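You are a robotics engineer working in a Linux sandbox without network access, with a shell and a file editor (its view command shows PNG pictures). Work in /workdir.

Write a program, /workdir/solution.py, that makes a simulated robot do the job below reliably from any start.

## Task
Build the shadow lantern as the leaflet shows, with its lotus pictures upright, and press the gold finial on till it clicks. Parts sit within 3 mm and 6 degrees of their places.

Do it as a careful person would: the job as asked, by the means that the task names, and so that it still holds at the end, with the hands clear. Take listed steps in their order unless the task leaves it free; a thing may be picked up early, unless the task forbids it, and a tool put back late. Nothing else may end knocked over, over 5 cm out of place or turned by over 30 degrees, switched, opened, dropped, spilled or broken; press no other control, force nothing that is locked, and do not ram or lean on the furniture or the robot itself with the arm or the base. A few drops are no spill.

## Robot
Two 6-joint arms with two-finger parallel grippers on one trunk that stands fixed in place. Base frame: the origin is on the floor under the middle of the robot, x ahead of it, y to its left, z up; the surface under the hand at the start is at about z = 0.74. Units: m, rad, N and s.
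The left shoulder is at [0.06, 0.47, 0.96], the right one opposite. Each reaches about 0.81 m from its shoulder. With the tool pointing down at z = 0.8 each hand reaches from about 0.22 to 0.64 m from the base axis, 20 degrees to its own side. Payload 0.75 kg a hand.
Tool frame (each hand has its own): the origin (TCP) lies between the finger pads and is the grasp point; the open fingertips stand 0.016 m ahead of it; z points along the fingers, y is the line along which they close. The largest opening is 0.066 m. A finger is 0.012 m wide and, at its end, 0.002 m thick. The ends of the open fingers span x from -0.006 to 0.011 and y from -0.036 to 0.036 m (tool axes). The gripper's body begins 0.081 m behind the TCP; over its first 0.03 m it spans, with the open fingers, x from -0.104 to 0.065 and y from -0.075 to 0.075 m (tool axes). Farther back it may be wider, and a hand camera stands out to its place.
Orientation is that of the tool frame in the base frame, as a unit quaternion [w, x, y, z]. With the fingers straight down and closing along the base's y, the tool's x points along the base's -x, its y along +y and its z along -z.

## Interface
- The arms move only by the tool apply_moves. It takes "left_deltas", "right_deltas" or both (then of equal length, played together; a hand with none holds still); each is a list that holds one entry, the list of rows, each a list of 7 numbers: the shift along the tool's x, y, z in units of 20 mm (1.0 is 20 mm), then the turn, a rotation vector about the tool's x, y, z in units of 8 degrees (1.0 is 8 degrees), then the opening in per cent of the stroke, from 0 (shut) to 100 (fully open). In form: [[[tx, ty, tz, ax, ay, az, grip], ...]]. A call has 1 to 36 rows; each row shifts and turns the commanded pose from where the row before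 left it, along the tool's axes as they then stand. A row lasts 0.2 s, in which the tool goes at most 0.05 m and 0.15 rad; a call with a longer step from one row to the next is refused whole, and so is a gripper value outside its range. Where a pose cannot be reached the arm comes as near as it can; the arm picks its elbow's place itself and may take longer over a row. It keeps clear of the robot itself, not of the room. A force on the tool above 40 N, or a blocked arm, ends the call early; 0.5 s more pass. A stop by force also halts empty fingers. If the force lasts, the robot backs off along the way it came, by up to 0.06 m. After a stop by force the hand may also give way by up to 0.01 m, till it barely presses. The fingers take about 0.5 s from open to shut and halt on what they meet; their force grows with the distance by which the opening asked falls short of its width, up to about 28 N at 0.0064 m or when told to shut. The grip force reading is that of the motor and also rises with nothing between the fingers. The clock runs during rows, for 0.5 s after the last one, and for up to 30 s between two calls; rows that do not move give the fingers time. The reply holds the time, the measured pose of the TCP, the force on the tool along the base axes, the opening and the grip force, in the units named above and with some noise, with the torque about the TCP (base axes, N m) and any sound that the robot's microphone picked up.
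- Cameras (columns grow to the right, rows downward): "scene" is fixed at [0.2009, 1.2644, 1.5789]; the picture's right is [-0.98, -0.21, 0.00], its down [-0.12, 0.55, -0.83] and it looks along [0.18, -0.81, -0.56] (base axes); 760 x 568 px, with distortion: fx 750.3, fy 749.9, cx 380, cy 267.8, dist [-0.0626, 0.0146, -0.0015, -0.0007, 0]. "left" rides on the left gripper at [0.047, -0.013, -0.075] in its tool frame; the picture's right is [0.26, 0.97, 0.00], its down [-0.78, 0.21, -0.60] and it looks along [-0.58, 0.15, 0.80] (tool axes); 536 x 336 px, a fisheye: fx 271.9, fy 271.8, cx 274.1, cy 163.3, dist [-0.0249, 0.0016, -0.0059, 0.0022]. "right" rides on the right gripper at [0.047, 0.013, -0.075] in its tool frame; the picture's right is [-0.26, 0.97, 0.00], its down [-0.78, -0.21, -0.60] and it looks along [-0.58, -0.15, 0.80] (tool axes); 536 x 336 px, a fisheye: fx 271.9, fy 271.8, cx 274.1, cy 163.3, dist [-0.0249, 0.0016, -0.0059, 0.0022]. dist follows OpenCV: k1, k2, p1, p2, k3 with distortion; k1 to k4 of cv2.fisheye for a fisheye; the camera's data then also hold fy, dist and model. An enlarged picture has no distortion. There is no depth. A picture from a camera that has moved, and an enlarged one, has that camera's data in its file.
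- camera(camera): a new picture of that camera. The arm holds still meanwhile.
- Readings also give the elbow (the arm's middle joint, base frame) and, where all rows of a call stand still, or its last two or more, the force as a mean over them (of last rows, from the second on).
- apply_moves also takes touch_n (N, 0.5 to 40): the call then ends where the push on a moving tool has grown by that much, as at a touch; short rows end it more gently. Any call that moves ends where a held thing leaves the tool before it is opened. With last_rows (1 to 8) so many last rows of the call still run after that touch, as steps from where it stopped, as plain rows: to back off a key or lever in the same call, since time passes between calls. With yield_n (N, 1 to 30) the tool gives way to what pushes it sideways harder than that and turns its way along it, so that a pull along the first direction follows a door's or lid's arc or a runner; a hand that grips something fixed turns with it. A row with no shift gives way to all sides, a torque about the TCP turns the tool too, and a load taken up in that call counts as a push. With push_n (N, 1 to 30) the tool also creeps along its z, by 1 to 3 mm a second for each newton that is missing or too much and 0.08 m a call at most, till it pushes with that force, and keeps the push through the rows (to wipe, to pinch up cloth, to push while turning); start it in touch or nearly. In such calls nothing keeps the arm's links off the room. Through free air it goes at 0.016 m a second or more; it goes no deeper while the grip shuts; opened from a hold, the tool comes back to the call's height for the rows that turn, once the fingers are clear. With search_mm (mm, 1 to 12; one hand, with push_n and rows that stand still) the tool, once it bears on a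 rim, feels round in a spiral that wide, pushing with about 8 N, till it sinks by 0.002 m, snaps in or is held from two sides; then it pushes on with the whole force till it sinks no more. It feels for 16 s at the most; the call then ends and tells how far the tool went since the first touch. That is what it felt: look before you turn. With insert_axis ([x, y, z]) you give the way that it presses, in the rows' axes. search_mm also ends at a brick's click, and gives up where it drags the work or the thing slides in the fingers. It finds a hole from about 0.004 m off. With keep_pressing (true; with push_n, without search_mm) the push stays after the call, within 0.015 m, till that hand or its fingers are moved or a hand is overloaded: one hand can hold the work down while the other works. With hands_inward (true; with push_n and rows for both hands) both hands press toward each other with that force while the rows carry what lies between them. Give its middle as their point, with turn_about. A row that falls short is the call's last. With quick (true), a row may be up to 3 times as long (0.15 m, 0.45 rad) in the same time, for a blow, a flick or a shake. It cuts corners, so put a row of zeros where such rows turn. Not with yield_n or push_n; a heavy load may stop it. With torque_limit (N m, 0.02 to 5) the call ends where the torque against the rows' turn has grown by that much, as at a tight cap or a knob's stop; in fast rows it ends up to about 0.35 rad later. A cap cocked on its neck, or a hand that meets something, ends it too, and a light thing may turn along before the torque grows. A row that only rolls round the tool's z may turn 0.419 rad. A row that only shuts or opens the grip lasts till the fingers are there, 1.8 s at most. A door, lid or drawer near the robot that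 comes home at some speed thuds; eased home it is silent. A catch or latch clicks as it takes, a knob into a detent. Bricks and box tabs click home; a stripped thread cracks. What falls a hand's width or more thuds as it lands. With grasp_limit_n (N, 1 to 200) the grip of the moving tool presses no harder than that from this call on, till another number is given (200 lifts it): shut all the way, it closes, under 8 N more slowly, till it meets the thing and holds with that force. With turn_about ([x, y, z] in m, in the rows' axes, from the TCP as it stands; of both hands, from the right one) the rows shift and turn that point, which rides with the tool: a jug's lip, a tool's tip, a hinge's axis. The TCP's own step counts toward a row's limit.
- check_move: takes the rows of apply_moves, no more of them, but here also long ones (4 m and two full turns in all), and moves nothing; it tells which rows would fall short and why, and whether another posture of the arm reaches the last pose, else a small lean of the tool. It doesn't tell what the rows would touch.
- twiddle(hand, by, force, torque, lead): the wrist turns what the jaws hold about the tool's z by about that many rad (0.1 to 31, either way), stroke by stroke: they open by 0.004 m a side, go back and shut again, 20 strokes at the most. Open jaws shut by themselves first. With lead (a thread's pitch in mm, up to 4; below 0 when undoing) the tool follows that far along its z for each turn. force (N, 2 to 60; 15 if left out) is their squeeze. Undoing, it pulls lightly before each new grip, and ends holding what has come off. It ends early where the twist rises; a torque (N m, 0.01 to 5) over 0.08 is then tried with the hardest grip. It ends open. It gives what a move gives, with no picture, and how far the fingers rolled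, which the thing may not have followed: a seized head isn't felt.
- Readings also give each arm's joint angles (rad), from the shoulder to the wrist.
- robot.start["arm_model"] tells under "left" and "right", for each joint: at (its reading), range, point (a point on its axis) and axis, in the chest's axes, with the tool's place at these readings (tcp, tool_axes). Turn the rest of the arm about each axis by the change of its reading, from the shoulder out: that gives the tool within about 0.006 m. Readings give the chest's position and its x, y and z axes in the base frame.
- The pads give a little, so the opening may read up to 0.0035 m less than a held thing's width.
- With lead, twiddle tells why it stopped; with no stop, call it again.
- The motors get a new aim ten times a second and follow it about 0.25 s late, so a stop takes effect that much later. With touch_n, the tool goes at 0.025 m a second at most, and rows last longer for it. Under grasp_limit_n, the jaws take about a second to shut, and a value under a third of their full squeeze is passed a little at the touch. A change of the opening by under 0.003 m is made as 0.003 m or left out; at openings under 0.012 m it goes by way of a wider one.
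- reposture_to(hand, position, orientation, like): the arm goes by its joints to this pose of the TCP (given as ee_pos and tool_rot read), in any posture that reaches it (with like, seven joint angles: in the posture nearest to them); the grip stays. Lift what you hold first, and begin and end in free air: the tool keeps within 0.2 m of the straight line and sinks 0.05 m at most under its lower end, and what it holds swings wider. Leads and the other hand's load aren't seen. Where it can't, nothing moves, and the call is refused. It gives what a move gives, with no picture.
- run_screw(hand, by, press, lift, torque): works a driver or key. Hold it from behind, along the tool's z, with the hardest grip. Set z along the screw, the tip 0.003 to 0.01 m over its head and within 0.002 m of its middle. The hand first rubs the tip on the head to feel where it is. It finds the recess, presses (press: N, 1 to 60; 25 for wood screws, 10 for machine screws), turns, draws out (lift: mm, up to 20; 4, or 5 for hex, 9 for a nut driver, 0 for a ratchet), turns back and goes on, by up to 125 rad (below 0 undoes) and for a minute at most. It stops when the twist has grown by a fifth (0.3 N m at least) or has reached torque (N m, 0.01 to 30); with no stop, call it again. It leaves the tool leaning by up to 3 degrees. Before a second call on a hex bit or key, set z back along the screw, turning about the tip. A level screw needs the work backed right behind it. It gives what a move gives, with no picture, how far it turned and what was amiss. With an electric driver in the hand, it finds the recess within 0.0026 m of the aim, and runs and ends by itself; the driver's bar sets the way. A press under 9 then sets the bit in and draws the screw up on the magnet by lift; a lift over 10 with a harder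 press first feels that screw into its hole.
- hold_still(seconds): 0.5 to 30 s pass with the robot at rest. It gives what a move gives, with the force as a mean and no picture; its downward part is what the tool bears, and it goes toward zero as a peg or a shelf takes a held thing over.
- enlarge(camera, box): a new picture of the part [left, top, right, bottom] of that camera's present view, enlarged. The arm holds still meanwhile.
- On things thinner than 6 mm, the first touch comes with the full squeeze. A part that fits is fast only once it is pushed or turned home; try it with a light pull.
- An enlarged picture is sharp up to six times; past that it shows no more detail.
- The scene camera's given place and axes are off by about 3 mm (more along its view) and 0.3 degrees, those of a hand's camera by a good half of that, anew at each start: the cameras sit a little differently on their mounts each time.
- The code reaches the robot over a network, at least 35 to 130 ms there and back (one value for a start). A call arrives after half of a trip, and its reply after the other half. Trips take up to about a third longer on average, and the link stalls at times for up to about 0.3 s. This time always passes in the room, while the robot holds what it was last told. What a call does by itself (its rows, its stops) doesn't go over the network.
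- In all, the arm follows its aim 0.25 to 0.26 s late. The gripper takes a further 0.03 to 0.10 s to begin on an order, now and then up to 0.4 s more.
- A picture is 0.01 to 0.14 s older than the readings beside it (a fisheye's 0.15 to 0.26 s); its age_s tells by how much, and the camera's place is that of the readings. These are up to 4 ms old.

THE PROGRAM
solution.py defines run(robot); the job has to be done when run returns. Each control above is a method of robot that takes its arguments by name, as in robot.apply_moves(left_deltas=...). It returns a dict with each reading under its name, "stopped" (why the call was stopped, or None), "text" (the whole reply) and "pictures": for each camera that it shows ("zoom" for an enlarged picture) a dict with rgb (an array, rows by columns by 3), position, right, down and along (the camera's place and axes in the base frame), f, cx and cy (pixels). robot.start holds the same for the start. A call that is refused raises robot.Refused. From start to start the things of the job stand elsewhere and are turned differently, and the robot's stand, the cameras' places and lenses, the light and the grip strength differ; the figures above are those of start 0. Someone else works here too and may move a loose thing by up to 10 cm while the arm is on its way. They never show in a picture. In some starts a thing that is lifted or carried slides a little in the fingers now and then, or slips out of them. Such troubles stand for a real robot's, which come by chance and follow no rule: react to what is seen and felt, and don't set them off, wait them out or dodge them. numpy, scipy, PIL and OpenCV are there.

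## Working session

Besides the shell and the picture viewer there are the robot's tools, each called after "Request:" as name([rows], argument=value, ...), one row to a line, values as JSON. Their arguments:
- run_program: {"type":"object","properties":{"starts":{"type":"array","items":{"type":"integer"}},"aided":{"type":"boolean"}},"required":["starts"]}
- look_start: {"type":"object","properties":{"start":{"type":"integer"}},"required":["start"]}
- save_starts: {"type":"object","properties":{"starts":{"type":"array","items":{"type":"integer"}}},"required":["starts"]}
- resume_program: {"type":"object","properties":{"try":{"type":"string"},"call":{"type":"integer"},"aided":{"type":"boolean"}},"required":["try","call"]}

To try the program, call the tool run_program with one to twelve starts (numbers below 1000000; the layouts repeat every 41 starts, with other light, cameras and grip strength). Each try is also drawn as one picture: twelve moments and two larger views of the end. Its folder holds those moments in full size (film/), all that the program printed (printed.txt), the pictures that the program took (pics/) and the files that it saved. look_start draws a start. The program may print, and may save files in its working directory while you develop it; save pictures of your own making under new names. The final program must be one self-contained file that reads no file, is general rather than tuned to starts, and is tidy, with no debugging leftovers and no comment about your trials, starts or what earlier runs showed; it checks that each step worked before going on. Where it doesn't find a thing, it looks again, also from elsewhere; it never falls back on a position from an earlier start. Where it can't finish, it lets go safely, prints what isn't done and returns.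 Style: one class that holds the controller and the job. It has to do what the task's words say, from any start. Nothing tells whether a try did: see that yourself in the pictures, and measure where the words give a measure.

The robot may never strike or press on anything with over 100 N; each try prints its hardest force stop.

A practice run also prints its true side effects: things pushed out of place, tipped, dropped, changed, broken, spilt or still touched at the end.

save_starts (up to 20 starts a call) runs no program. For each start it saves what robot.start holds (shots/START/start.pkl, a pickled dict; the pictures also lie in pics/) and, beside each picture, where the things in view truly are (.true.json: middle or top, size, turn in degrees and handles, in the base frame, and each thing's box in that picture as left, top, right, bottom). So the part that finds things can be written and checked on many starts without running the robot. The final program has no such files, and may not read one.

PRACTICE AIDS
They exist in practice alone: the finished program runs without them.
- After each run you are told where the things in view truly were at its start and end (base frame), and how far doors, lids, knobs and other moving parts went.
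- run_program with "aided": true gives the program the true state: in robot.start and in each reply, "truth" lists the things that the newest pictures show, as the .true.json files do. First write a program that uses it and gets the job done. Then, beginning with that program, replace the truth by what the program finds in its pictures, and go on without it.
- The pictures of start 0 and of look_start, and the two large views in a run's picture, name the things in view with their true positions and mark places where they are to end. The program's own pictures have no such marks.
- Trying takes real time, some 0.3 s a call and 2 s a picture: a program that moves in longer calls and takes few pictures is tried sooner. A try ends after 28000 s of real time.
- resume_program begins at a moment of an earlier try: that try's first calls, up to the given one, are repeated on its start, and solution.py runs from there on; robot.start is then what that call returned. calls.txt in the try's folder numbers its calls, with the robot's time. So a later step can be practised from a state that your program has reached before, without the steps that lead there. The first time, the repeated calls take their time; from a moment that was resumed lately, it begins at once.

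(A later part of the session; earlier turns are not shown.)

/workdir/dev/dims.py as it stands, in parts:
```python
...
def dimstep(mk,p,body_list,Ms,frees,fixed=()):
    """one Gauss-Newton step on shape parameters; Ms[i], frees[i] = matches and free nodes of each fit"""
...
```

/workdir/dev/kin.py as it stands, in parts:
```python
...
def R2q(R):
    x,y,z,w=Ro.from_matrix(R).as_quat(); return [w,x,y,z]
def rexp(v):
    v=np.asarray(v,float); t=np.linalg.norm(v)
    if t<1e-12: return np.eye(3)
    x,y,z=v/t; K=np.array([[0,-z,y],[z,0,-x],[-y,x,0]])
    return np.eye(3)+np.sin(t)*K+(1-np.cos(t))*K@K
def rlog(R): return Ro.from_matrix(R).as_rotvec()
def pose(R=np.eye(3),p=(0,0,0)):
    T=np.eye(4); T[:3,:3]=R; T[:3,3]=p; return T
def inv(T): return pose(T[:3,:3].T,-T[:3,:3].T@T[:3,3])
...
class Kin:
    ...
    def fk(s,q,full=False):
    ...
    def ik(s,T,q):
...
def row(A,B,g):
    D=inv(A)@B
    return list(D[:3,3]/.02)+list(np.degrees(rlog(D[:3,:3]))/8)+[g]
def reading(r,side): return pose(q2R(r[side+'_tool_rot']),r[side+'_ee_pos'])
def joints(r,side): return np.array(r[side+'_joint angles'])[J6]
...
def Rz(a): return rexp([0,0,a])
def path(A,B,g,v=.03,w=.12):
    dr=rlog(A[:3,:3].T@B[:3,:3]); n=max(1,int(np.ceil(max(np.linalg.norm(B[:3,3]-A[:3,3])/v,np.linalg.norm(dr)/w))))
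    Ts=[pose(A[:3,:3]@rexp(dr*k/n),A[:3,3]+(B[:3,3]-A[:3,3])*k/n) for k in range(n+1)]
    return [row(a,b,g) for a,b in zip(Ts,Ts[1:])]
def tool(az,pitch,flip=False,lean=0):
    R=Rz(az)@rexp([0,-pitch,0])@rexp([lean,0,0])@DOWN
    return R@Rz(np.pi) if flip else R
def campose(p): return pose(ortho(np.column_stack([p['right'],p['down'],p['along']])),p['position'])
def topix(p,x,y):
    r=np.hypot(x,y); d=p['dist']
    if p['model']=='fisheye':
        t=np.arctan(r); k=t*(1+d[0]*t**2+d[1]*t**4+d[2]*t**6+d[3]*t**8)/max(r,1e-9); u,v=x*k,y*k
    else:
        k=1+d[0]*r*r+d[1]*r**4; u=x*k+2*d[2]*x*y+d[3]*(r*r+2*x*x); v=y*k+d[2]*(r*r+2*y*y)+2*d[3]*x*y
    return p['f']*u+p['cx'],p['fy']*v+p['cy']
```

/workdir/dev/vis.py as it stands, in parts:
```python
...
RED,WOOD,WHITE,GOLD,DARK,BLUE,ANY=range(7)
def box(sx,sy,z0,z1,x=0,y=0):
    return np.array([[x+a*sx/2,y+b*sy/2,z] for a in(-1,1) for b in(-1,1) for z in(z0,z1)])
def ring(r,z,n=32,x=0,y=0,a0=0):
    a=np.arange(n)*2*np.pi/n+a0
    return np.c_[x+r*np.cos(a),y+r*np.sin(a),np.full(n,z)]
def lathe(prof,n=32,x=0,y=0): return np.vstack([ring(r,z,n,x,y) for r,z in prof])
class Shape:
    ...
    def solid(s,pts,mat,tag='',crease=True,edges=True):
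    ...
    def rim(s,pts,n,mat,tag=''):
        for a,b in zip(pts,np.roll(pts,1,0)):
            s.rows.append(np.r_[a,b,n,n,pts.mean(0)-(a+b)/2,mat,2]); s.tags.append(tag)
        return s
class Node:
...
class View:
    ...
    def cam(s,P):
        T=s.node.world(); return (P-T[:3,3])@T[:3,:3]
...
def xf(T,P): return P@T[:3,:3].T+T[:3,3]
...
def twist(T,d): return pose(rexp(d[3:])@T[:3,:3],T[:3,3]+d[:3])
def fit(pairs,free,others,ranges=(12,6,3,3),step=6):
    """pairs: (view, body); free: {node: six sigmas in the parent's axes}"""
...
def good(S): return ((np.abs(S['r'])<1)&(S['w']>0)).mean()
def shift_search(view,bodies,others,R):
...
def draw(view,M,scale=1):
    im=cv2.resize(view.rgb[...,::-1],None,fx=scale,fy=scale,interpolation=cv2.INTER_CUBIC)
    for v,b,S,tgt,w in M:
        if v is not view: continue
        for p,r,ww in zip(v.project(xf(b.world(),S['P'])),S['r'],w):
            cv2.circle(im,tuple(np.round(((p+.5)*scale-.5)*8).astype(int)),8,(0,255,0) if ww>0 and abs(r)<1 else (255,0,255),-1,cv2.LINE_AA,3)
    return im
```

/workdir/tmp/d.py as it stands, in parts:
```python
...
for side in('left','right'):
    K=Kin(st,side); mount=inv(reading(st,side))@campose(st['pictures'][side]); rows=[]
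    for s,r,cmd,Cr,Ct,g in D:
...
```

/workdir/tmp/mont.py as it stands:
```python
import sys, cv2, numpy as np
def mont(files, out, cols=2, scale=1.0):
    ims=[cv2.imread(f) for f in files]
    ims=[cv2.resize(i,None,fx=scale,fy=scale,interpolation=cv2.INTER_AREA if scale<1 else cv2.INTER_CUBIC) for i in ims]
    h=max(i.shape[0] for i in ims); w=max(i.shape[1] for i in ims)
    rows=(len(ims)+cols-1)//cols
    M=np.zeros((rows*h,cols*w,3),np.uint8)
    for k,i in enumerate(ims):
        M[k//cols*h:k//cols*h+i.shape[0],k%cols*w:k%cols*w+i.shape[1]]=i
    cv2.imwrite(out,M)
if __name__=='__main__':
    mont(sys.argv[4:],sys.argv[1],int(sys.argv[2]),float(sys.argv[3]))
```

```bash
cd /workdir; cat > solution.py <<'E'
import sys; sys.path.insert(0,'/workdir/dev')
from kin import *
import pickle
def run(robot):
    side='left'
    K=Kin(robot.start,side); cmd=[reading(robot.start,side)]; L=[]
    def play(qs,tag,still=0):
        Ts=[cmd[0]]+[K.fk(q) for q in qs]
        rows=[row(a,b,100) for a,b in zip(Ts,Ts[1:])]+[[0]*6+[100]]*still
        r=robot.apply_moves(**{side+'_deltas':[rows]}); cmd[0]=Ts[-1]; r.pop('truth',0)
        L.append((tag,cmd[0],r)); return r
    T0=pose(tool(-.7,.7),[.44,.10,.93])
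    q0,_=K.ik(T0,K.q0)
    r=robot.reposture_to(hand=side,position=list(T0[:3,3]),orientation=R2q(T0[:3,:3]),like=list(np.insert(q0,2,0))); cmd[0]=T0; r.pop('truth',0); L.append(('repost',T0,r))
    D=np.array([6,14,9,4,4,9])*1e-3
    def deg(q,n=16,a=1.6): return [q+D*a*(-1)**k*(1-k/n) for k in range(n+1)]
    play(deg(q0),'deg',2)
    for j,st in((2,.0006),(4,.0004)):
        for k in list(range(1,7))+list(range(5,-7,-1))+list(range(-5,1)):
            q=q0.copy(); q[j]+=k*st; play([q],('ramp',j,k),4)
    rng=np.random.default_rng(0)
    for n,a in((16,1.6),(8,1.4),(30,1.6)):
        for i in range(8):
            play([q0+rng.normal(0,.015,6)],'away'); play(deg(q0,n,a),'deg%d'%n,2)
    pickle.dump(L,open('log.pkl','wb'))
E
```

```text
(no output)
```

Request:
run_program(starts=[0], aided=true)

```text
start 0: the program ran to its end; ended at 216 s after 98 calls; force stops 0; side effects: none; picture: runs/009_start0/film.png
truly, at the start (base frame, m): lantern base middle [0.442, 0.119, 0.799], turned -97.0 degrees; lantern post middle [0.492, 0.477, 0.827], turned -92.0 degrees; lantern post middle [0.489, 0.417, 0.827], turned -92.0 degrees; lantern post middle [0.487, 0.357, 0.827], turned -92.0 degrees; lantern post middle [0.484, 0.297, 0.827], turned -92.0 degrees; lantern roof middle [0.329, 0.502, 0.776], turned -149.0 degrees; lotus panel middle [0.44, -0.057, 0.809], turned -89.0 degrees; lotus panel middle [0.443, -0.189, 0.809], turned -89.0 degrees; lotus panel middle [0.51, -0.055, 0.809], turned -89.0 degrees; lotus panel middle [0.513, -0.187, 0.809], turned -89.0 degrees; battery tea light middle [0.278, 0.11, 0.764], turned 93.0 degrees; battery tea light middle [0.279, -0.158, 0.773], turned -43.0 degrees; shadow drum middle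 [0.288, -0.009, 0.778], turned 61.0 degrees; lantern finial middle [0.566, 0.513, 0.751], turned 2.0 degrees; lantern panel board middle [0.398, -0.124, 0.753], turned -89.0 degrees; lantern post board middle [0.383, 0.392, 0.753], turned -92.0 degrees
truly, at the end (base frame, m): lantern base middle [0.442, 0.119, 0.799], turned -97.0 degrees; lantern post middle [0.492, 0.477, 0.827], turned -92.0 degrees; lantern post middle [0.489, 0.417, 0.827], turned -92.0 degrees; lantern post middle [0.487, 0.357, 0.827], turned -92.0 degrees; lantern post middle [0.484, 0.297, 0.827], turned -92.0 degrees; lantern roof middle [0.329, 0.502, 0.776], turned -149.0 degrees; lotus panel middle [0.44, -0.057, 0.809], turned -89.0 degrees; lotus panel middle [0.443, -0.189, 0.809], turned -89.0 degrees; lotus panel middle [0.51, -0.055, 0.809], turned -89.0 degrees; lotus panel middle [0.513, -0.187, 0.809], turned -89.0 degrees; battery tea light middle [0.278, 0.11, 0.764], turned 93.0 degrees; battery tea light middle [0.279, -0.158, 0.773], turned -43.0 degrees; shadow drum middle [0.288, -0.009, 0.778], turned 61.0 degrees; lantern finial middle [0.566, 0.513, 0.751], turned 2.0 degrees; lantern panel board middle [0.398, -0.124, 0.753], turned -89.0 degrees; shadow lantern leaflet middle [0.717, 0.133, 0.873], turned -105.0 degrees
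```

```bash
cd /workdir; cat > tmp/a.py <<'E'
import sys,glob; sys.path.insert(0,'dev')
from kin import *
import pickle
np.set_printoptions(precision=1,suppress=True,linewidth=250)
d=sorted(glob.glob('runs/*'))[-1]
L=pickle.load(open(d+'/log.pkl','rb')); st=pickle.load(open('shots/0/start.pkl','rb')); K=Kin(st,'left')
for j in(2,4):
    S=[(t,r) for t,T,r in L if t[:2]==('ramp',j)]
    print('k ',' '.join('%4d'%t[2] for t,r in S))
    for a in(0,2): print('F%d'%a,' '.join('%4.1f'%r['left_mean force'][a] for t,r in S))
    for a in(0,2): print('p%d'%a,' '.join('%4.1f'%((r['left_ee_pos'][a]-S[0][1]['left_ee_pos'][a])*1e3) for t,r in S))
for t,T,r in L:
    if t=='away' or t[0]=='ramp': continue
    q,_=K.ik(reading(r,'left'),joints(r,'left')); qc,_=K.ik(T,q)
    print(t,(reading(r,'left')[:3,3]-T[:3,3])*1e3,np.round((q-qc)*1e3).astype(int),np.array(r.get('left_mean force',0)),r['stopped'] or '')
E
python3 tmp/a.py
```

```text
k     1    2    3    4    5    6    5    4    3    2    1    0   -1   -2   -3   -4   -5   -6   -5   -4   -3   -2   -1    0
F0  0.8  0.9  0.8  2.1  1.9  1.8  1.9  1.7  1.6  0.7 -0.7 -0.7 -1.9 -0.9 -1.0 -1.0 -2.1 -1.9 -1.4 -0.3 -0.2  0.2  0.4  0.4
F2 -0.4  0.1  0.1  0.4  0.3  0.1  0.0  0.4  0.1 -0.4 -0.6 -0.8 -1.0 -0.7 -0.8 -1.1 -0.9 -1.0 -0.7 -0.4  0.1  0.1  0.0  0.3
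p0  0.0  0.0  0.0  0.4  0.3  0.2  0.1  0.0 -0.1 -0.1 -0.1 -0.2 -0.4 -0.4 -0.3 -0.2 -0.2 -0.3 -0.2 -0.1  0.0  0.1  0.2  0.3
p2  0.0  0.1  0.2  0.6  0.5  0.5  0.4  0.3  0.2  0.2  0.3  0.2  0.1  0.3  0.5  0.6  0.7  0.7  1.0  1.3  1.4  1.5  1.5  1.7
k     1    2    3    4    5    6    5    4    3    2    1    0   -1   -2   -3   -4   -5   -6   -5   -4   -3   -2   -1    0
F0  0.8  0.7  0.6  1.9  1.9  1.9  0.5  1.0 -0.2 -0.1 -0.0 -0.3 -0.2 -0.5 -0.2 -0.1 -0.3 -0.2 -0.4  0.3  0.3  0.3  0.2  0.5
F2  0.4  0.1  0.3  0.4  0.7  0.2  0.4  0.1  0.2  0.1  0.4  0.2  0.0  0.2  0.1 -0.0 -0.1  0.1  0.1  0.3  0.4 -0.2 -0.1  0.1
p0  0.0  0.0 -0.1  0.0 -0.1 -0.2 -0.3 -0.3 -0.3 -0.3 -0.3 -0.3 -0.2 -0.2 -0.2 -0.2 -0.1 -0.1 -0.1 -0.1 -0.1 -0.1 -0.2 -0.2
p2  0.0  0.0 -0.1 -0.1 -0.2 -0.3 -0.3 -0.4 -0.4 -0.3 -0.3 -0.3 -0.2 -0.2 -0.2 -0.1 -0.1  0.0  0.0  0.0 -0.1 -0.1 -0.1 -0.1
repost [ 0.6  3.1 -5.3] [-4  8  0  0  9  6] 0 
deg [ -2.4   3.3 -13.7] [ -2  19   8   8   6 -10] [ 0.8 -0.2 -0.8] 
deg16 [ -2.2   2.6 -12.8] [-1 18  9  4 -1 -8] [ 0.7 -0.9 -0.2] 
deg16 [ -3.5   1.8 -13.6] [  0  19   7  24   5 -24] [-0.1 -0.5 -0.5] 
deg16 [ -0.2   3.6 -11.2] [-4 17  5 -2  4 -1] [ 1.1 -0.4  0.2] 
deg16 [ -3.5   3.  -13.4] [ 0 16 13  8  0 -7] [-0.7  0.5 -0.3] 
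deg16 [ -2.9   3.7 -14.3] [ -4  18  10  28   5 -31] [-1.3  1.2 -1.4] 
deg16 [ -1.8   5.2 -13.8] [ -6  17  10  16   7 -18] [-1.2  1.8 -0.8] 
deg16 [ -0.6   3.8 -13.3] [ -6  20   5  15   4 -18] [ 1.5 -0.8 -0.5] 
deg16 [ -3.7   2.7 -16.6] [ -5  24   5  55  11 -57] [-1.2  0.5 -1.4] 
deg8 [ -2.4   2.3 -15.6] [ -5  24   6  38   2 -46] [ 0.3 -1.  -0.9] 
deg8 [  0.    4.4 -13.6] [-11  21   5  40   4 -41] [ 0.3 -0.4 -0.5] 
deg8 [ -2.4   3.6 -13.4] [ -8  18   5  54  10 -56] [-1.4  0.9 -0.6] 
deg8 [ -2.7   2.  -16.2] [ -3  25   7  34  -1 -34] [ 0.9 -1.3 -1.2] 
deg8 [ -3.9   2.8 -15.5] [ -2  21   9  32   7 -29] [-0.8  0.4 -1.3] 
deg8 [ -2.2   3.5 -15.3] [ -7  22   8  39   4 -37] [-0.2 -0.8 -1.5] 
deg8 [ -1.8   3.3 -14.4] [ -7  21   7  40   3 -37] [-0.1 -0.3 -0.8] 
deg8 [ -1.7   2.9 -14.3] [ -8  21   6  51   1 -51] [ 2.2 -2.8 -1.2] 
deg30 [ -0.9   3.2 -11.7] [ -8  18   3  40   6 -46] [-0.9  0.8 -0.8] 
deg30 [ -1.9   3.1 -12.5] [ -8  17   7  49   3 -49] [-0.3 -0.3 -0.7] 
deg30 [ -1.3   3.4 -12. ] [ -8  17   4  40   8 -43] [ 0.2  0.5 -0.2] 
deg30 [ -1.2   3.7 -12.1] [ -7  17   4  30  10 -29] [-0.9  0.8  0.1] 
deg30 [ -0.8   4.2 -14. ] [ -9  20   7  36   3 -40] [-0.6  0.4 -1.3] 
deg30 [  0.5   4.6 -12.4] [-12  19   4  40   4 -43] [ 0.2 -0.6 -0.5] 
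deg30 [ -0.9   4.5 -13.3] [-11  18   9  44   0 -53] [-0.5  0.3 -0.4] 
deg30 [ -0.1   4.5 -15.4] [-11  24   5  41   3 -46] [ 1.6 -1.3 -1.1] 
```

```bash
cd /workdir
cat > dev/h.py <<'E'
from vis import *
import pickle, time
from scipy.optimize import least_squares
np.set_printoptions(precision=2,suppress=True,linewidth=200)
LOG=open('log.txt','a',buffering=1)
def log(*a): print(*a,file=LOG)
def base_shape():
    s=Shape().solid(box(.156,.156,0,.007),DARK).solid(box(.148,.148,.007,.027),RED)
    for a in(-1,1):
        s.rim(ring(.01575,.027,32,a*.027,0),[0,0,1],RED)
        for b in(-1,1): s.rim(ring(.0084*2**.5,.027,4,a*.055,b*.055,np.pi/4),[0,0,1],RED)
    return s
tw=lambda d: pose(rexp(d[3:]),d[:3])
err=lambda A,B: np.r_[A[:3,3]-B[:3,3],rlog(A[:3,:3]@B[:3,:3].T)]
def at(R,*p): return pose(R,p[0] if len(p)==1 else p)
def up(T,dz): return pose(T[:3,:3],T[:3,3]+[0,0,dz])
def back(T,d): return T@pose(p=[0,0,-d])
class H:
    def __init__(s,robot,state=None):
        s.robot=robot; s.pics=[]
        if state:
            s.__dict__.update(pickle.load(open(state,'rb'))); return
        st=s.st=robot.start; s.sides=('left','right'); s.r=st; s.truth=st.get('truth')
        s.K={a:Kin(st,a) for a in s.sides}; s.cmd={a:reading(st,a) for a in s.sides}; s.g={a:100 for a in s.sides}
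        s.m0={a:inv(s.cmd[a])@campose(st['pictures'][a]) for a in s.sides}
        for a,sg in zip(s.sides,(-1,1)):
            s.m0[a][:3,3]=[.047,sg*.013,-.075]
        s.mount=dict(s.m0); s.off={a:np.zeros(6) for a in s.sides}; s.scene=campose(st['pictures']['scene'])
        b=s.thing('lantern base'); s.base=Node(pose(Rz(np.radians(b['yaw'])),np.r_[b['centre'][:2],.74]),None,base_shape())
    def save(s,name='state.pkl'): pickle.dump({k:v for k,v in s.__dict__.items() if k not in('robot','pics')},open(name,'wb'))
    def things(s,name): return [t for t in s.truth if t['name']==name]
    def thing(s,name): return s.things(name)[0]
    def q(s,a): return s.K[a].ik(reading(s.r,a),joints(s.r,a))[0]
    def true(s,a): return s.K[a].fk(s.q(a)+s.off[a])
    def play(s,a,Ts,g=None,still=0,**k):
        if g is not None: s.g[a]=g
        Ts=[s.cmd[a]]+Ts; rows=[row(x,y,s.g[a]) for x,y in zip(Ts,Ts[1:])]+[[0]*6+[s.g[a]]]*still
        for i in range(0,len(rows),36):
            s.r=s.robot.apply_moves(**{a+'_deltas':[rows[i:i+36]]},**k)
            if s.r['stopped']: log('stopped',s.r['stopped']); break
        s.cmd[a]=Ts[-1]; return s.r
    def motor(s,a,T,seed=None):
        q,e=s.K[a].ik(T,s.q(a)+s.off[a] if seed is None else seed)
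        if e>1e-4: log('unreachable',a,T[:3,3],e)
        return q-s.off[a]
    def go(s,a,T,seed=None):
        q1=s.motor(a,T,seed); q0,_=s.K[a].ik(s.cmd[a],s.q(a)); n=4
        while True:
            Ts=[s.K[a].fk(q0+(q1-q0)*k/n) for k in range(n+1)]; R=np.array([row(x,y,0) for x,y in zip(Ts,Ts[1:])])
            if np.linalg.norm(R[:,:3],axis=1).max()<2 and np.linalg.norm(R[:,3:6],axis=1).max()<1: break
            n+=2
        return s.play(a,Ts[1:],still=1)
    def shift(s,a,d,v=.01,**k):
        d=np.r_[d,np.zeros(6-len(d))]; n=max(1,int(np.ceil(max(np.linalg.norm(d[:3])/v,np.linalg.norm(d[3:])/.1))))
        return s.play(a,[twist(s.cmd[a],d*i/n) for i in range(1,n+1)],**k)
    def servo(s,a,T,tol=.001,n=6,gain=1):
        for i in range(n):
            e=err(T,s.true(a))
            if np.abs(e[:3]).max()<tol and np.abs(e[3:]).max()<.012: break
            s.shift(a,e*gain)
        log('servo',i,err(T,s.true(a))*1e3)
    def grip(s,a,g,**k):
        r=s.play(a,[],g,still=5,**k); log('grip',a,g,r[a+'_width'],r[a+'_grip_force']); return r
    def zoom(s,cam,P,half,name=None):
        T=s.scene if cam=='scene' else s.true(cam)@s.mount[cam]
        c=xf(inv(T),np.asarray(P,float)); x,y=c[:2]/c[2]; h=half/c[2]; p=s.st['pictures'][cam]; Hh,W=p['rgb'].shape[:2]
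        if cam=='scene': h*=4/3
        else:
            yc=np.clip(y,-.66,.66); h+=abs(y-yc); y=yc
        l=topix(p,x-h,y)[0]; r=topix(p,x+h,y)[0]; v=np.clip(topix(p,x,y)[1],5,Hh-5)
        z=s.robot.enlarge(camera=cam,box=[int(max(l,0)),int(v-5),int(min(r,W)),int(v+5)]); tr=z.get('truth'); z=z['pictures']['zoom']
        if cam!='scene':
            q,_=s.K[cam].ik(campose(z)@inv(s.m0[cam]),s.q(cam)); hand=s.K[cam].fk(q+s.off[cam]); T=hand@s.mount[cam]; z['q']=q
        z['T']=T; z['cam']=cam; z['name']=name; z['truth']=tr; z['hands']={a:s.true(a) for a in s.sides}; z['width']={a:s.r[a+'_width'] for a in s.sides}
        s.pics.append(z)
        if name: cv2.imwrite(name+'.png',z['rgb'][...,::-1])
        return z
    def home(s,a): s.go(a,pose(tool(0,0),[.3,.5 if a=='left' else -.5,1.05]),s.K[a].q0)
    def lookpose(s,a,P,dist,az,pitch,flip=False,lean=0,tan=-.45):
        R=tool(az,pitch,flip,lean); d=(R@s.mount[a][:3,:3])@np.array([0,tan,1]); d/=np.linalg.norm(d)
        return pose(R,P-d*dist-R@s.mount[a][:3,3])
    def calibrate(s):
        B=s.base.T[:3,3]+[0,0,.03]; rng=np.random.default_rng(0); D=[]
        for a in s.sides: s.home(a)
        for a,sg in(('left',1),('right',-1)):
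            k=0
            while k<7:
                T=s.lookpose(a,B,rng.uniform(.24,.34),-sg*rng.uniform(-.3,1.7),rng.uniform(-.35,1.),k>=5,rng.uniform(-.3,.3))
                q1,e=s.K[a].ik(T,s.K[a].q0); lim=s.K[a].lim
                if e>1e-5 or T[2,3]<.95 or T[0,3]>B[0] or T[0,3]<.22 or np.any(q1<lim[:,0]+.1) or np.any(q1>lim[:,1]-.1) or q1[4]<.4 or abs(q1[3])>1. or q1[2]<.6: continue
                s.go(a,T,q1); k+=1; z=s.zoom(a,B,.15); cam=Node(z['T']); v=View(z,cam)
                sh,sc=shift_search(v,[s.base],[s.base],64); cam.T=cam.T@pose(rexp(np.array([sh[1],-sh[0],0])/v.f*.75))
                M,C=fit([(v,s.base)],{cam:[.01]*3+[.05]*3},[s.base],(20,12,6,3,3)); log(a,good(M[0][2]))
                if good(M[0][2])>.6: D.append((a,z['q'],inv(s.base.T)@cam.T))
            s.home(a)
        B0=s.base.T
        def res(x):
            Bw=twist(B0,np.r_[x[24:26],0,0,0,x[26]]); out=[x[24:26]/.0005,x[26:]/.005]
            for a,q,C in D:
                y=x[:12] if a=='left' else x[12:24]
                out.append(err(s.K[a].fk(q+y[:6])@twist(s.m0[a],y[6:]),Bw@C)/np.repeat([.0003,.001],3))
            for y in(x[:12],x[12:24]): out+=[y[:6]/.05,y[6:9]/.002,y[9:]/.003]
            return np.concatenate(out)
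        o=least_squares(res,np.zeros(27),loss='soft_l1'); x=o.x; s.base.T=twist(B0,np.r_[x[24:26],0,0,0,x[26]])
        for a,y in(('left',x[:12]),('right',x[12:24])):
            s.off[a]=y[:6]; s.mount[a]=twist(s.m0[a],y[6:]); log(a,y*1e3)
        log('rms',o.fun[3:3+6*len(D)].reshape(-1,6).std(0),x[24:]*1e3)
        z=s.zoom('scene',B,.12); cam=Node(s.scene); v=View(z,cam); sh,sc=shift_search(v,[s.base],[s.base],48); cam.T=cam.T@pose(rexp(np.array([sh[1],-sh[0],0])/v.f))
        M,C=fit([(v,s.base)],{cam:[.003]*3+[.005]*3},[s.base],(12,6,3,3)); log('scene',good(M[0][2]),err(cam.T,s.scene)*1e3); s.scene=cam.T
E
cat > solution.py <<'E'
import sys; sys.path.insert(0,'/workdir/dev')
from h import *
def run(robot):
    h=H(robot); h.calibrate(); h.save()
E
```

```text
(no output)
```

Request:
run_program(starts=[25], aided=true)

```text
start 25: the program ran to its end; ended at 67 s after 33 calls; force stops 0; side effects: none; picture: runs/010_start25/film.png
truly, at the start (base frame, m): lantern base middle [0.372, 0.121, 0.799], turned -99.0 degrees; lantern post middle [0.452, 0.519, 0.827], turned -94.0 degrees; lantern post middle [0.447, 0.459, 0.827], turned -94.0 degrees; lantern post middle [0.443, 0.399, 0.827], turned -94.0 degrees; lantern post middle [0.439, 0.339, 0.827], turned -94.0 degrees; lantern roof middle [0.282, 0.516, 0.776], turned 28.0 degrees; lotus panel middle [0.385, -0.082, 0.809], turned -97.0 degrees; lotus panel middle [0.369, -0.213, 0.809], turned -97.0 degrees; lotus panel middle [0.454, -0.09, 0.809], turned -97.0 degrees; lotus panel middle [0.439, -0.221, 0.809], turned -97.0 degrees; battery tea light middle [0.43, -0.007, 0.764], turned -176.0 degrees; battery tea light middle [0.333, -0.023, 0.773], turned -130.0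 degrees; shadow drum middle [0.642, -0.177, 0.768], turned 35.0 degrees; lantern finial middle [0.528, 0.503, 0.751], turned 74.0 degrees; lantern panel board middle [0.334, -0.143, 0.753], turned -97.0 degrees; shadow lantern leaflet middle [0.648, 0.123, 0.873], turned -95.0 degrees
truly, at the end (base frame, m): lantern base middle [0.372, 0.121, 0.799], turned -99.0 degrees; lantern post middle [0.452, 0.519, 0.827], turned -94.0 degrees; lantern post middle [0.447, 0.459, 0.827], turned -94.0 degrees; lantern post middle [0.443, 0.399, 0.827], turned -94.0 degrees; lantern post middle [0.439, 0.339, 0.827], turned -94.0 degrees; lantern roof middle [0.282, 0.516, 0.776], turned 28.0 degrees; lotus panel middle [0.385, -0.082, 0.809], turned -97.0 degrees; lotus panel middle [0.369, -0.213, 0.809], turned -97.0 degrees; lotus panel middle [0.454, -0.09, 0.809], turned -97.0 degrees; lotus panel middle [0.439, -0.221, 0.809], turned -97.0 degrees; battery tea light middle [0.43, -0.007, 0.764], turned -176.0 degrees; battery tea light middle [0.333, -0.023, 0.773], turned -130.0 degrees; shadow drum middle [0.642, -0.177, 0.768], turned 35.0 degrees; lantern finial middle [0.528, 0.503, 0.751], turned 74.0 degrees; lantern post board middle [0.34, 0.437, 0.753], turned -94.0 degrees; cake box leaflet middle [0.28, -0.701, 0.873], turned 0.0 degrees
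```

```bash
cd /workdir; d=$(ls -d runs/* | tail -1); cat $d/log.txt | tr '\n' ';'; tail -1 $d/calls.txt
```

```text
left 0.915057915057915;left 0.9380952380952381;left 0.9066666666666666;left 0.8867924528301887;left 0.9004149377593361;left 0.8616352201257862;left 0.8620689655172413;right 0.9902439024390244;right 0.7943615257048093;right 0.9330708661417323;right 0.8860510805500982;right 0.8664259927797834;right 0.9506849315068493;right 0.9504132231404959;left [ 1.42  1.78 -1.04  0.75  3.06 44.3   1.79  0.55 -3.31 -0.58 -4.28 -0.21];right [-25.83   1.84   3.02  51.46  23.25  13.1    1.08   0.6   -2.03  -1.6    0.66   0.01];rms [1.53 1.71 2.34 3.51 1.93 1.8 ] [ 0.11 -0.48 -3.45];scene 0.844574780058651 [ 0.93  4.89  2.56 -1.66  0.25  1.13];33 67.0 s enlarge
```

```bash
cd /workdir; cat >> dev/h.py <<'E'
def views(h,a,P,dist,n,half,name,rng,zmin=.93,xmax=.55,extra=()):
    sg=1 if a=='left' else -1; k=0; P=np.array(P,float); dirs=[]
    for tr in range(3000):
        az0=np.arctan2(P[1]-sg*.47,P[0]-.06)
        T=h.lookpose(a,P,dist*rng.uniform(.9,1.2),az0+rng.uniform(-1.5,1.5),rng.uniform(-.3,1.1),rng.random()<.3,rng.uniform(-.3,.3),tan=-.35)
        d=P-(T@h.mount[a])[:3,3]; d/=np.linalg.norm(d)
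        if T[2,3]<zmin or T[0,3]>xmax or T[0,3]<.2 or any(d@e>.9+tr/30000 for e in dirs): continue
        q1,e=h.K[a].ik(T,h.K[a].q0); lim=h.K[a].lim
        if e>1e-5 or np.any(q1<lim[:,0]+.1) or np.any(q1>lim[:,1]-.1) or q1[4]<.35 or abs(q1[3])>1.2 or q1[2]<.5 or q1[2]>2.6: continue
        h.go(a,T,q1); dirs.append(d); h.zoom(a,P,half,f'{name}{k}')
        for j,(Q,hf) in enumerate(extra): h.zoom(a,Q,hf,f'{name}{k}_{j}')
        k+=1
        if k==n: break
E
cat > solution.py <<'E'
import sys; sys.path.insert(0,'/workdir/dev')
from h import *
def run(robot):
    h=H(robot,'/workdir/runs/010_start25/state.pkl'); rng=np.random.default_rng(1)
    views(h,'left',[.443,.399,.83],.24,4,.13,'posts',rng,.96,extra=[([.439,.339,.895],.025)])
    views(h,'left',[.282,.516,.78],.24,4,.12,'roof',rng,.94,extra=[([.282,.516,.795],.025)])
    views(h,'left',[.34,.437,.75],.36,2,.25,'board',rng,.96)
    h.go('left',pose(tool(0,0),[.42,.55,1.0]))
    views(h,'left',[.528,.503,.751],.27,3,.03,'fin',rng,.96)
    views(h,'left',[.648,.123,.87],.35,3,.3,'leaf',rng,.98,.42)
    h.home('left')
    views(h,'right',[.41,-.15,.81],.27,4,.16,'pan',rng,.94,extra=[([.385,-.082,.81],.075)])
    views(h,'right',[.333,-.023,.773],.2,3,.035,'tea',rng,.92)
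    views(h,'right',[.642,-.177,.768],.25,3,.05,'drum',rng,.92,.56)
    h.home('right')
    pickle.dump(h.pics,open('pics.pkl','wb')); h.save()
E
```

```text
(no output)
```

Request:
resume_program(try="010_start25", call=33, aided=true)

```text
start 25: the program ran to its end; ended at 172 s after 67 calls; force stops 0; side effects: none; picture: runs/011_start25/film.png
truly, at the start (base frame, m): lantern base middle [0.372, 0.121, 0.799], turned -99.0 degrees; lantern post middle [0.452, 0.519, 0.827], turned -94.0 degrees; lantern post middle [0.447, 0.459, 0.827], turned -94.0 degrees; lantern post middle [0.443, 0.399, 0.827], turned -94.0 degrees; lantern post middle [0.439, 0.339, 0.827], turned -94.0 degrees; lantern roof middle [0.282, 0.516, 0.776], turned 28.0 degrees; lotus panel middle [0.385, -0.082, 0.809], turned -97.0 degrees; lotus panel middle [0.369, -0.213, 0.809], turned -97.0 degrees; lotus panel middle [0.454, -0.09, 0.809], turned -97.0 degrees; lotus panel middle [0.439, -0.221, 0.809], turned -97.0 degrees; battery tea light middle [0.43, -0.007, 0.764], turned -176.0 degrees; battery tea light middle [0.333, -0.023, 0.773], turned -130.0 degrees; shadow drum middle [0.642, -0.177, 0.768], turned 35.0 degrees; lantern finial middle [0.528, 0.503, 0.751], turned 74.0 degrees; lantern panel board middle [0.334, -0.143, 0.753], turned -97.0 degrees; shadow lantern leaflet middle [0.648, 0.123, 0.873], turned -95.0 degrees
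truly, at the end (base frame, m): lantern base middle [0.372, 0.121, 0.799], turned -99.0 degrees; lantern post middle [0.452, 0.519, 0.827], turned -94.0 degrees; lantern post middle [0.447, 0.459, 0.827], turned -94.0 degrees; lantern post middle [0.443, 0.399, 0.827], turned -94.0 degrees; lantern post middle [0.439, 0.339, 0.827], turned -94.0 degrees; lantern roof middle [0.282, 0.516, 0.776], turned 28.0 degrees; lotus panel middle [0.385, -0.082, 0.809], turned -97.0 degrees; lotus panel middle [0.369, -0.213, 0.809], turned -97.0 degrees; lotus panel middle [0.454, -0.09, 0.809], turned -97.0 degrees; lotus panel middle [0.439, -0.221, 0.809], turned -97.0 degrees; battery tea light middle [0.43, -0.007, 0.764], turned -176.0 degrees; battery tea light middle [0.333, -0.023, 0.773], turned -130.0 degrees; shadow drum middle [0.642, -0.177, 0.768], turned 35.0 degrees; lantern finial middle [0.528, 0.503, 0.751], turned 74.0 degrees; cake box leaflet middle [0.28, -0.701, 0.873], turned 0.0 degrees; lantern post board middle [0.34, 0.437, 0.753], turned -94.0 degrees
```

```bash
cd /workdir; d=$(ls -d runs/* | tail -1); cat $d/log.txt | tr '\n' ';'; tail -1 $d/calls.txt; cd $d; ls *.png | tr '\n' ' '; python3 ../../tmp/mont.py ../../tmp/m.png 4 .9 posts0.png posts{0,1,2}_0.png roof0.png roof1_0.png pan{0,1}_0.png pan0.png tea0.png drum0.png fin0.png
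```

```text
100 171.6 s apply_moves
board0.png board1.png drum0.png drum1.png drum2.png film.png fin0.png fin1.png fin2.png leaf0.png leaf1.png leaf2.png pan0.png pan0_0.png pan1.png pan1_0.png pan2.png pan2_0.png pan3.png pan3_0.png posts0.png posts0_0.png posts1.png posts1_0.png posts2.png posts2_0.png posts3.png posts3_0.png roof0.png roof0_0.png roof1.png roof1_0.png roof2.png roof2_0.png roof3.png roof3_0.png tea0.png tea1.png tea2.png 
```

View /workdir/tmp/m.png

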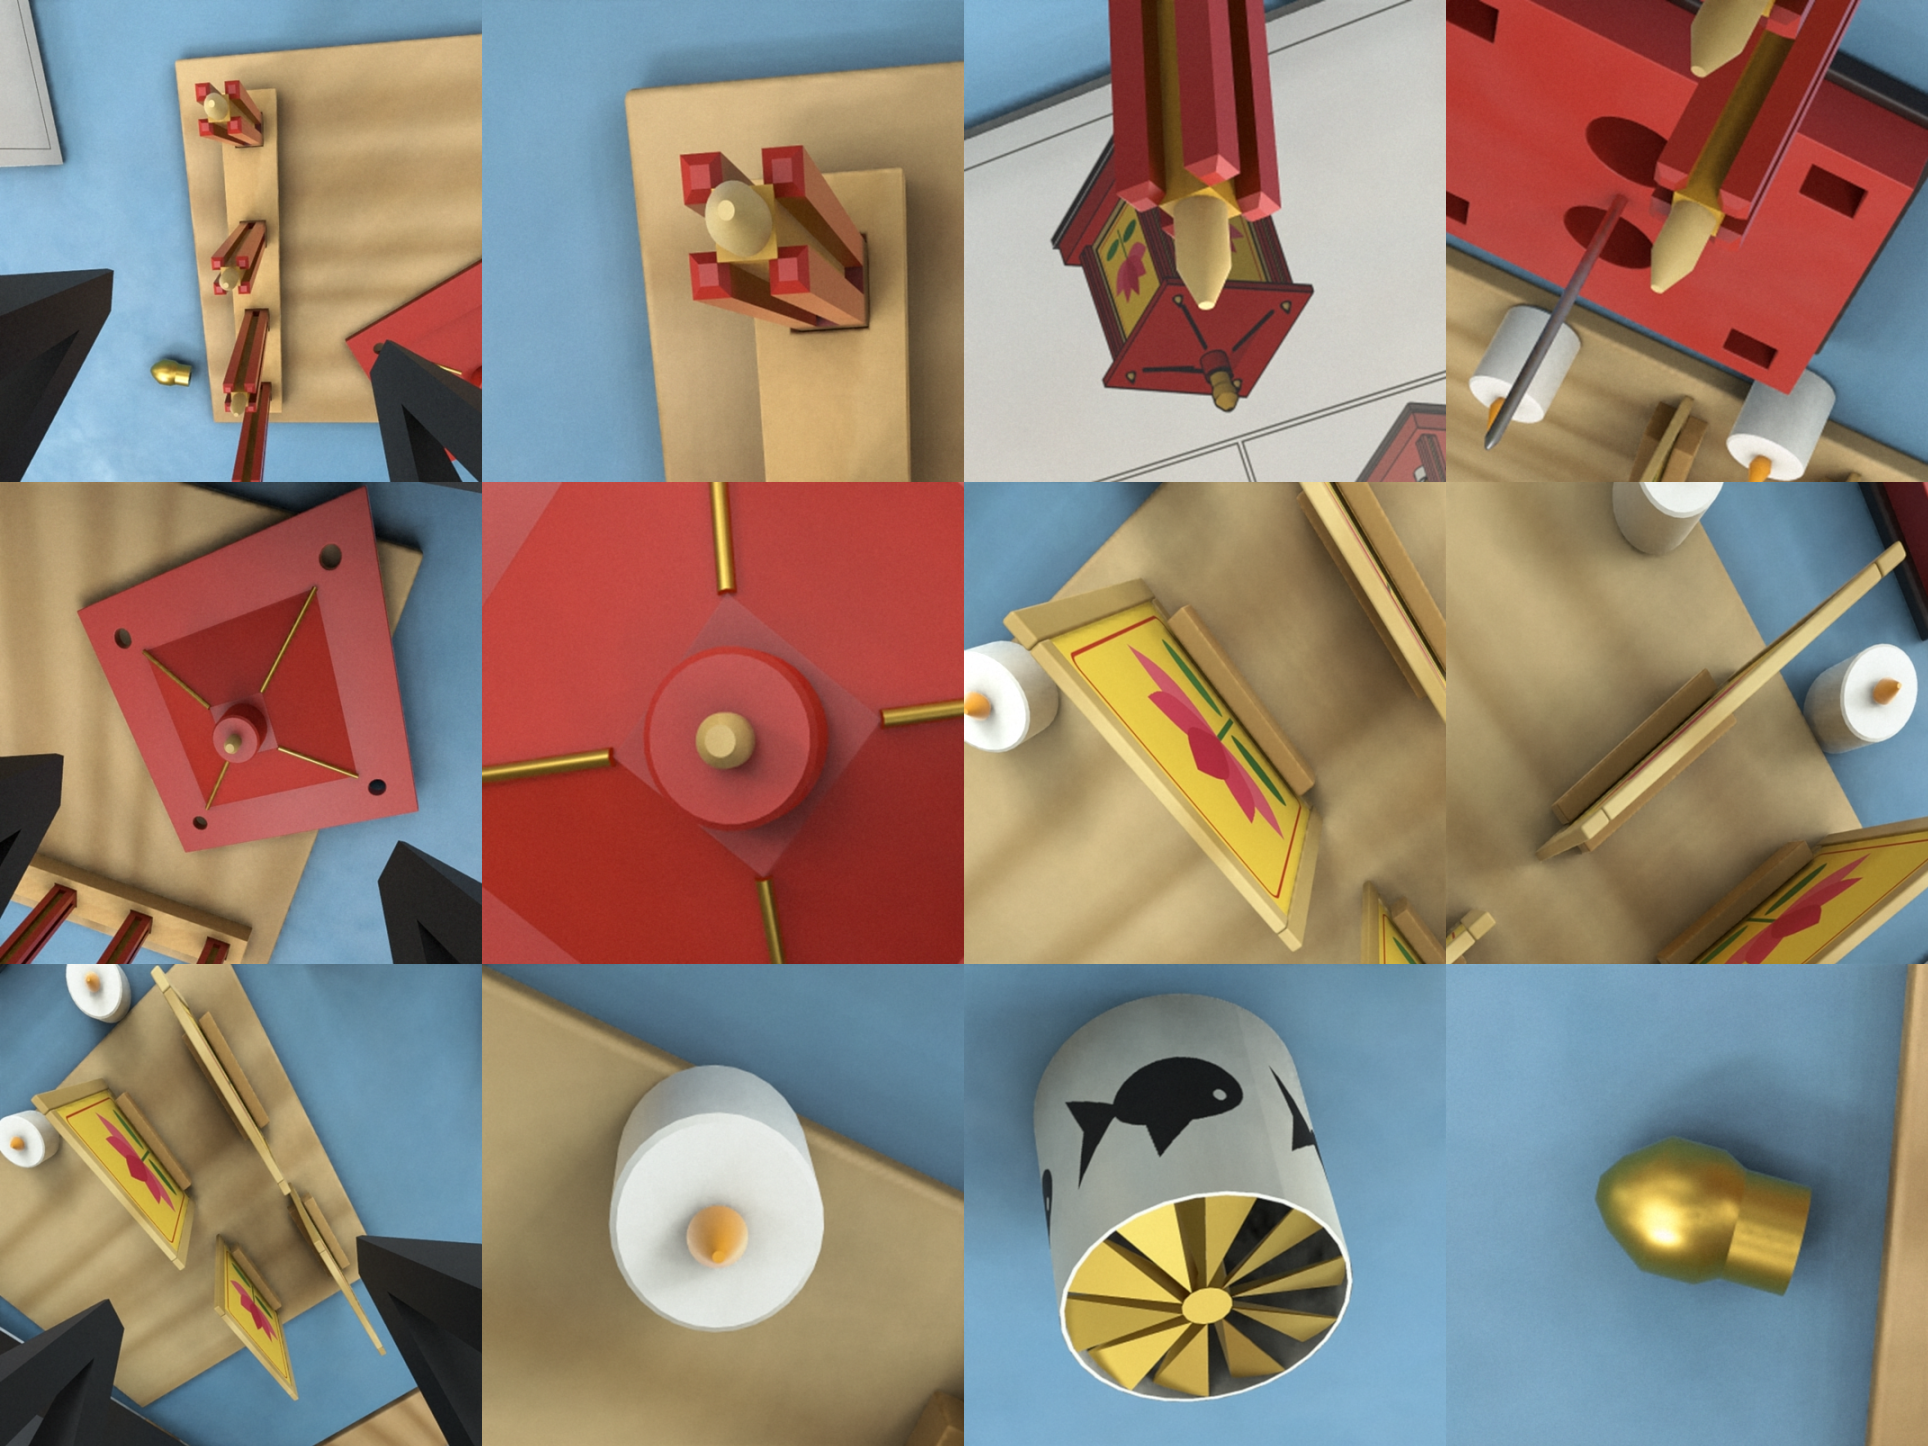

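```bash
cd /workdir
cat > tmp/e.py <<'E'
import sys; sys.path.insert(0,'dev')
from dims import *
import pickle
np.set_printoptions(precision=2,suppress=True,linewidth=250)
PICS=pickle.load(open('runs/011_start25/pics.pkl','rb'))
def P(yaw,x,y,z): return pose(Rz(np.radians(yaw)),[x,y,z])
def dofit(name,mk,p,Ts,prefix,fixed=(),sig=[.003]*3+[.03]*3,show=2,others=(),pics=None,R0=20,tol=[.0006]*3+[.002]*3):
    p=np.array(p,float)*1e-3; sh=mk(p); B=[Node(T,None,sh) for T in Ts]
    V=[View(z,Node(z['T'].copy())) for z in (pics or PICS) if z['name'].startswith(prefix)]
    pairs=[(v,b) for v in V for b in B]; T0=[v.node.T for v in V]
    fit(pairs,{b:sig for b in B},B+list(others),(R0,12,8))
    for it in range(8):
        for v,T in zip(V,T0): v.node.T=T
        free={b:sig for b in B}|{v.node:tol for v in V}
        M,C=fit(pairs,free,B+list(others),(12,8,5) if it<4 else (12,6,3))
        p,sd=dimstep(mk,p,B,[M],[free],fixed); sh=mk(p)
        for b in B: b.shape=sh
    print(name,p*1e3,'\n sd',sd*1e3,'good %.2f'%np.mean([good(m[2]) for m in M]))
    for b in B: print('  ',b.T[:3,3]*1e3,np.degrees(Ro.from_matrix(b.T[:3,:3]).as_euler('ZYX')))
    return [cv2.resize(draw(v,M),(536,536)) for v in V],B
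def post(p):
    w,a,zt,c,core,zc,r,zp,rt,top=p; s=Shape()
    for i in(-1,1):
        for j in(-1,1):
            x,y=i*(w-a)/2,j*(w-a)/2; s.solid(np.r_[box(a,a,0,zt-c,x,y),box(a-2*c,a-2*c,0,zt,x,y)],RED)
    return s.solid(box(core,core,0,zc),ANY,crease=False).solid(lathe([(r,zc),(r,zp),(rt,top)],24),WOOD,crease=False)
def rack(p):
    return Shape().solid(box(p[0],p[1],0,p[2]),WOOD).solid(box(p[3],p[4],p[2],p[5],0,p[6]),WOOD)
def roof(p):
    w,t,hr,hp,b0,b1,z1,kr,kz,c,pr,pz,pt,top=p; s=Shape().solid(box(w,w,0,t),RED).solid(np.r_[box(b0,b0,t,t),box(b1,b1,z1,z1)],RED)
    s.solid(lathe([(kr,z1),(kr,kz-c),(kr-c,kz)]),RED).solid(lathe([(pr,kz),(pr,pz),(pt,top)],24),WOOD,crease=False)
    for i in(-1,1):
        for j in(-1,1): s.rim(ring(hr,t,24,i*hp,j*hp),[0,0,1],RED)
    return s
def panel(p):
    w,t,h,fs,ft,fb=p; s=Shape()
    for i in(-1,1): s.solid(box(fs,t,0,h,i*(w-fs)/2),WOOD)
    s.solid(box(w-2*fs,t,h-ft,h),WOOD).solid(box(w-2*fs,t,0,fb),WOOD).solid(box(w-2*fs,.0006,fb,h-ft),ANY,edges=False)
    return s
def tea(p):
    r,h,c,fr,fz,top=p; return Shape().solid(lathe([(r-c,0),(r,c),(r,h-c),(r-c,h)]),WHITE).solid(lathe([(fr*.6,h),(fr,fz),(.0008,top)],16),ANY,crease=False)
def drum(p): return Shape().solid(lathe([(p[0],0),(p[0],p[1])],24),ANY)
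def fin(p):
    return Shape().solid(lathe([(p[0],0),(p[0],p[1])]),GOLD,crease=False).solid(lathe([(p[0],p[1]),(p[2],p[3]),(p[4],p[5]),(p[6],p[7]),(p[8],p[9])]),GOLD,crease=False)
if __name__=='__main__':
  out=[]
  rk=Node(P(-94,.34,.437,.74),None,rack(np.array([.26,.3,.01,.23,.03,.026,.105])))
  ims,B=dofit('post',post,[16,5,143,1,7,142,3,149,1,155],[P(-94,x,y,.75) for x,y in((.439,.339),(.443,.399),(.447,.459),(.452,.519))],'posts',sig=[.002,.002,1e-5,.01,.01,.03],others=[rk]); out+=[ims[1],ims[3]]
  ims,_=dofit('board',rack,[260,300,10,230,30,26,105],[P(-94,.34,.437,.74)],('board','posts','roof'),sig=[.003,.003,1e-5,1e-4,1e-4,.02],others=B); out+=[ims[0]]
  ims,_=dofit('roof',roof,[148,7,4,55,94,22,30,10,45,1,3,50,2,53],[P(28,.282,.516,.75)],'roof',sig=[.003,.003,1e-5,.003,.003,.03]); out+=ims[2:4]
  ims,_=dofit('panel',panel,[101,4,118,8,8,8],[P(-97,x,y,.75) for x,y in((.385,-.082),(.369,-.213),(.454,-.09),(.439,-.221))],'pan',sig=[.003,.003,1e-5,.04,.04,.03]); out+=ims[1:2]
  ims,_=dofit('tea',tea,[15,34,1,4,38,47],[P(0,.333,-.023,.75)],'tea',sig=[.003,.003,1e-5,.001,.001,.001]); out+=ims[1:2]
  ims,_=dofit('fin',fin,[8,10,10.5,14,11,20,8,28,2.5,34],[P(164,.528,.503,.751)@pose(rexp([0,-np.pi/2,0]))@pose(p=[0,0,-.017])],'fin',R0=30); out+=ims[:1]
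  cv2.imwrite('tmp/m.png',np.vstack([np.hstack(out[:4]),np.hstack(out[4:8])]))
E
python3 tmp/e.py
```

```text
post [ 15.87   5.29 141.72   1.34   7.67 140.48   3.64 147.51   1.11 153.18] 
 sd [0.04 0.02 0.41 0.02 0.14 0.42 0.02 0.41 0.09 0.41] good 0.60
   [437.22 340.12 750.  ] [-94.57   0.44  -0.3 ]
   [442.64 399.16 750.  ] [-93.59   0.2   -0.02]
   [447.49 458.76 750.  ] [-93.8    0.25   0.05]
   [451.83 518.14 750.  ] [-94.52   0.06  -0.22]
board [259.12 299.03   7.78 227.11  33.68  24.18 104.97] 
 sd [0.39 0.44 0.49 0.46 0.07 0.47 0.16] good 0.63
   [340.25 435.89 739.99] [-94.61   0.    -0.  ]
roof [148.32   4.46   4.78  55.24  92.45   0.58  28.63  11.06  41.7    0.     3.54  41.49   1.96  50.86] 
 sd [0.22 0.38 0.04 0.09 0.14 1.43 0.5  0.02 0.33 0.02 0.02 0.6  0.08 0.38] good 0.71
   [281.16 515.09 749.99] [27.74  0.01  0.18]
panel [100.2    3.58 117.55   7.39   6.75   7.46] 
 sd [0.08 0.02 0.12 0.02 0.04 0.14] good 0.76
   [384.4  -83.23 749.98] [-96.95  -0.12   1.78]
   [ 368.19 -214.27  750.  ] [-96.97  -0.08   1.63]
   [455.28 -91.81 750.  ] [-96.95  -0.09   2.52]
   [ 439.11 -223.01  750.  ] [-96.9   -0.11   2.38]
tea [15.06 33.47  1.02  4.27 37.43 47.  ] 
 sd [ 0.03  0.21  0.01  0.02  0.23 10.  ] good 0.86
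   [331.62 -23.05 750.  ] [0.05 0.14 0.04]
fin [ 7.72 10.37  9.4  13.2   9.89 19.66  6.84 28.12  3.53 31.1 ] 
 sd [0.09 0.17 0.26 1.41 0.15 0.59 0.29 0.4  0.32 0.2 ] good 0.24
   [512.07 507.2  747.73] [105.61 -89.79  58.71]
```

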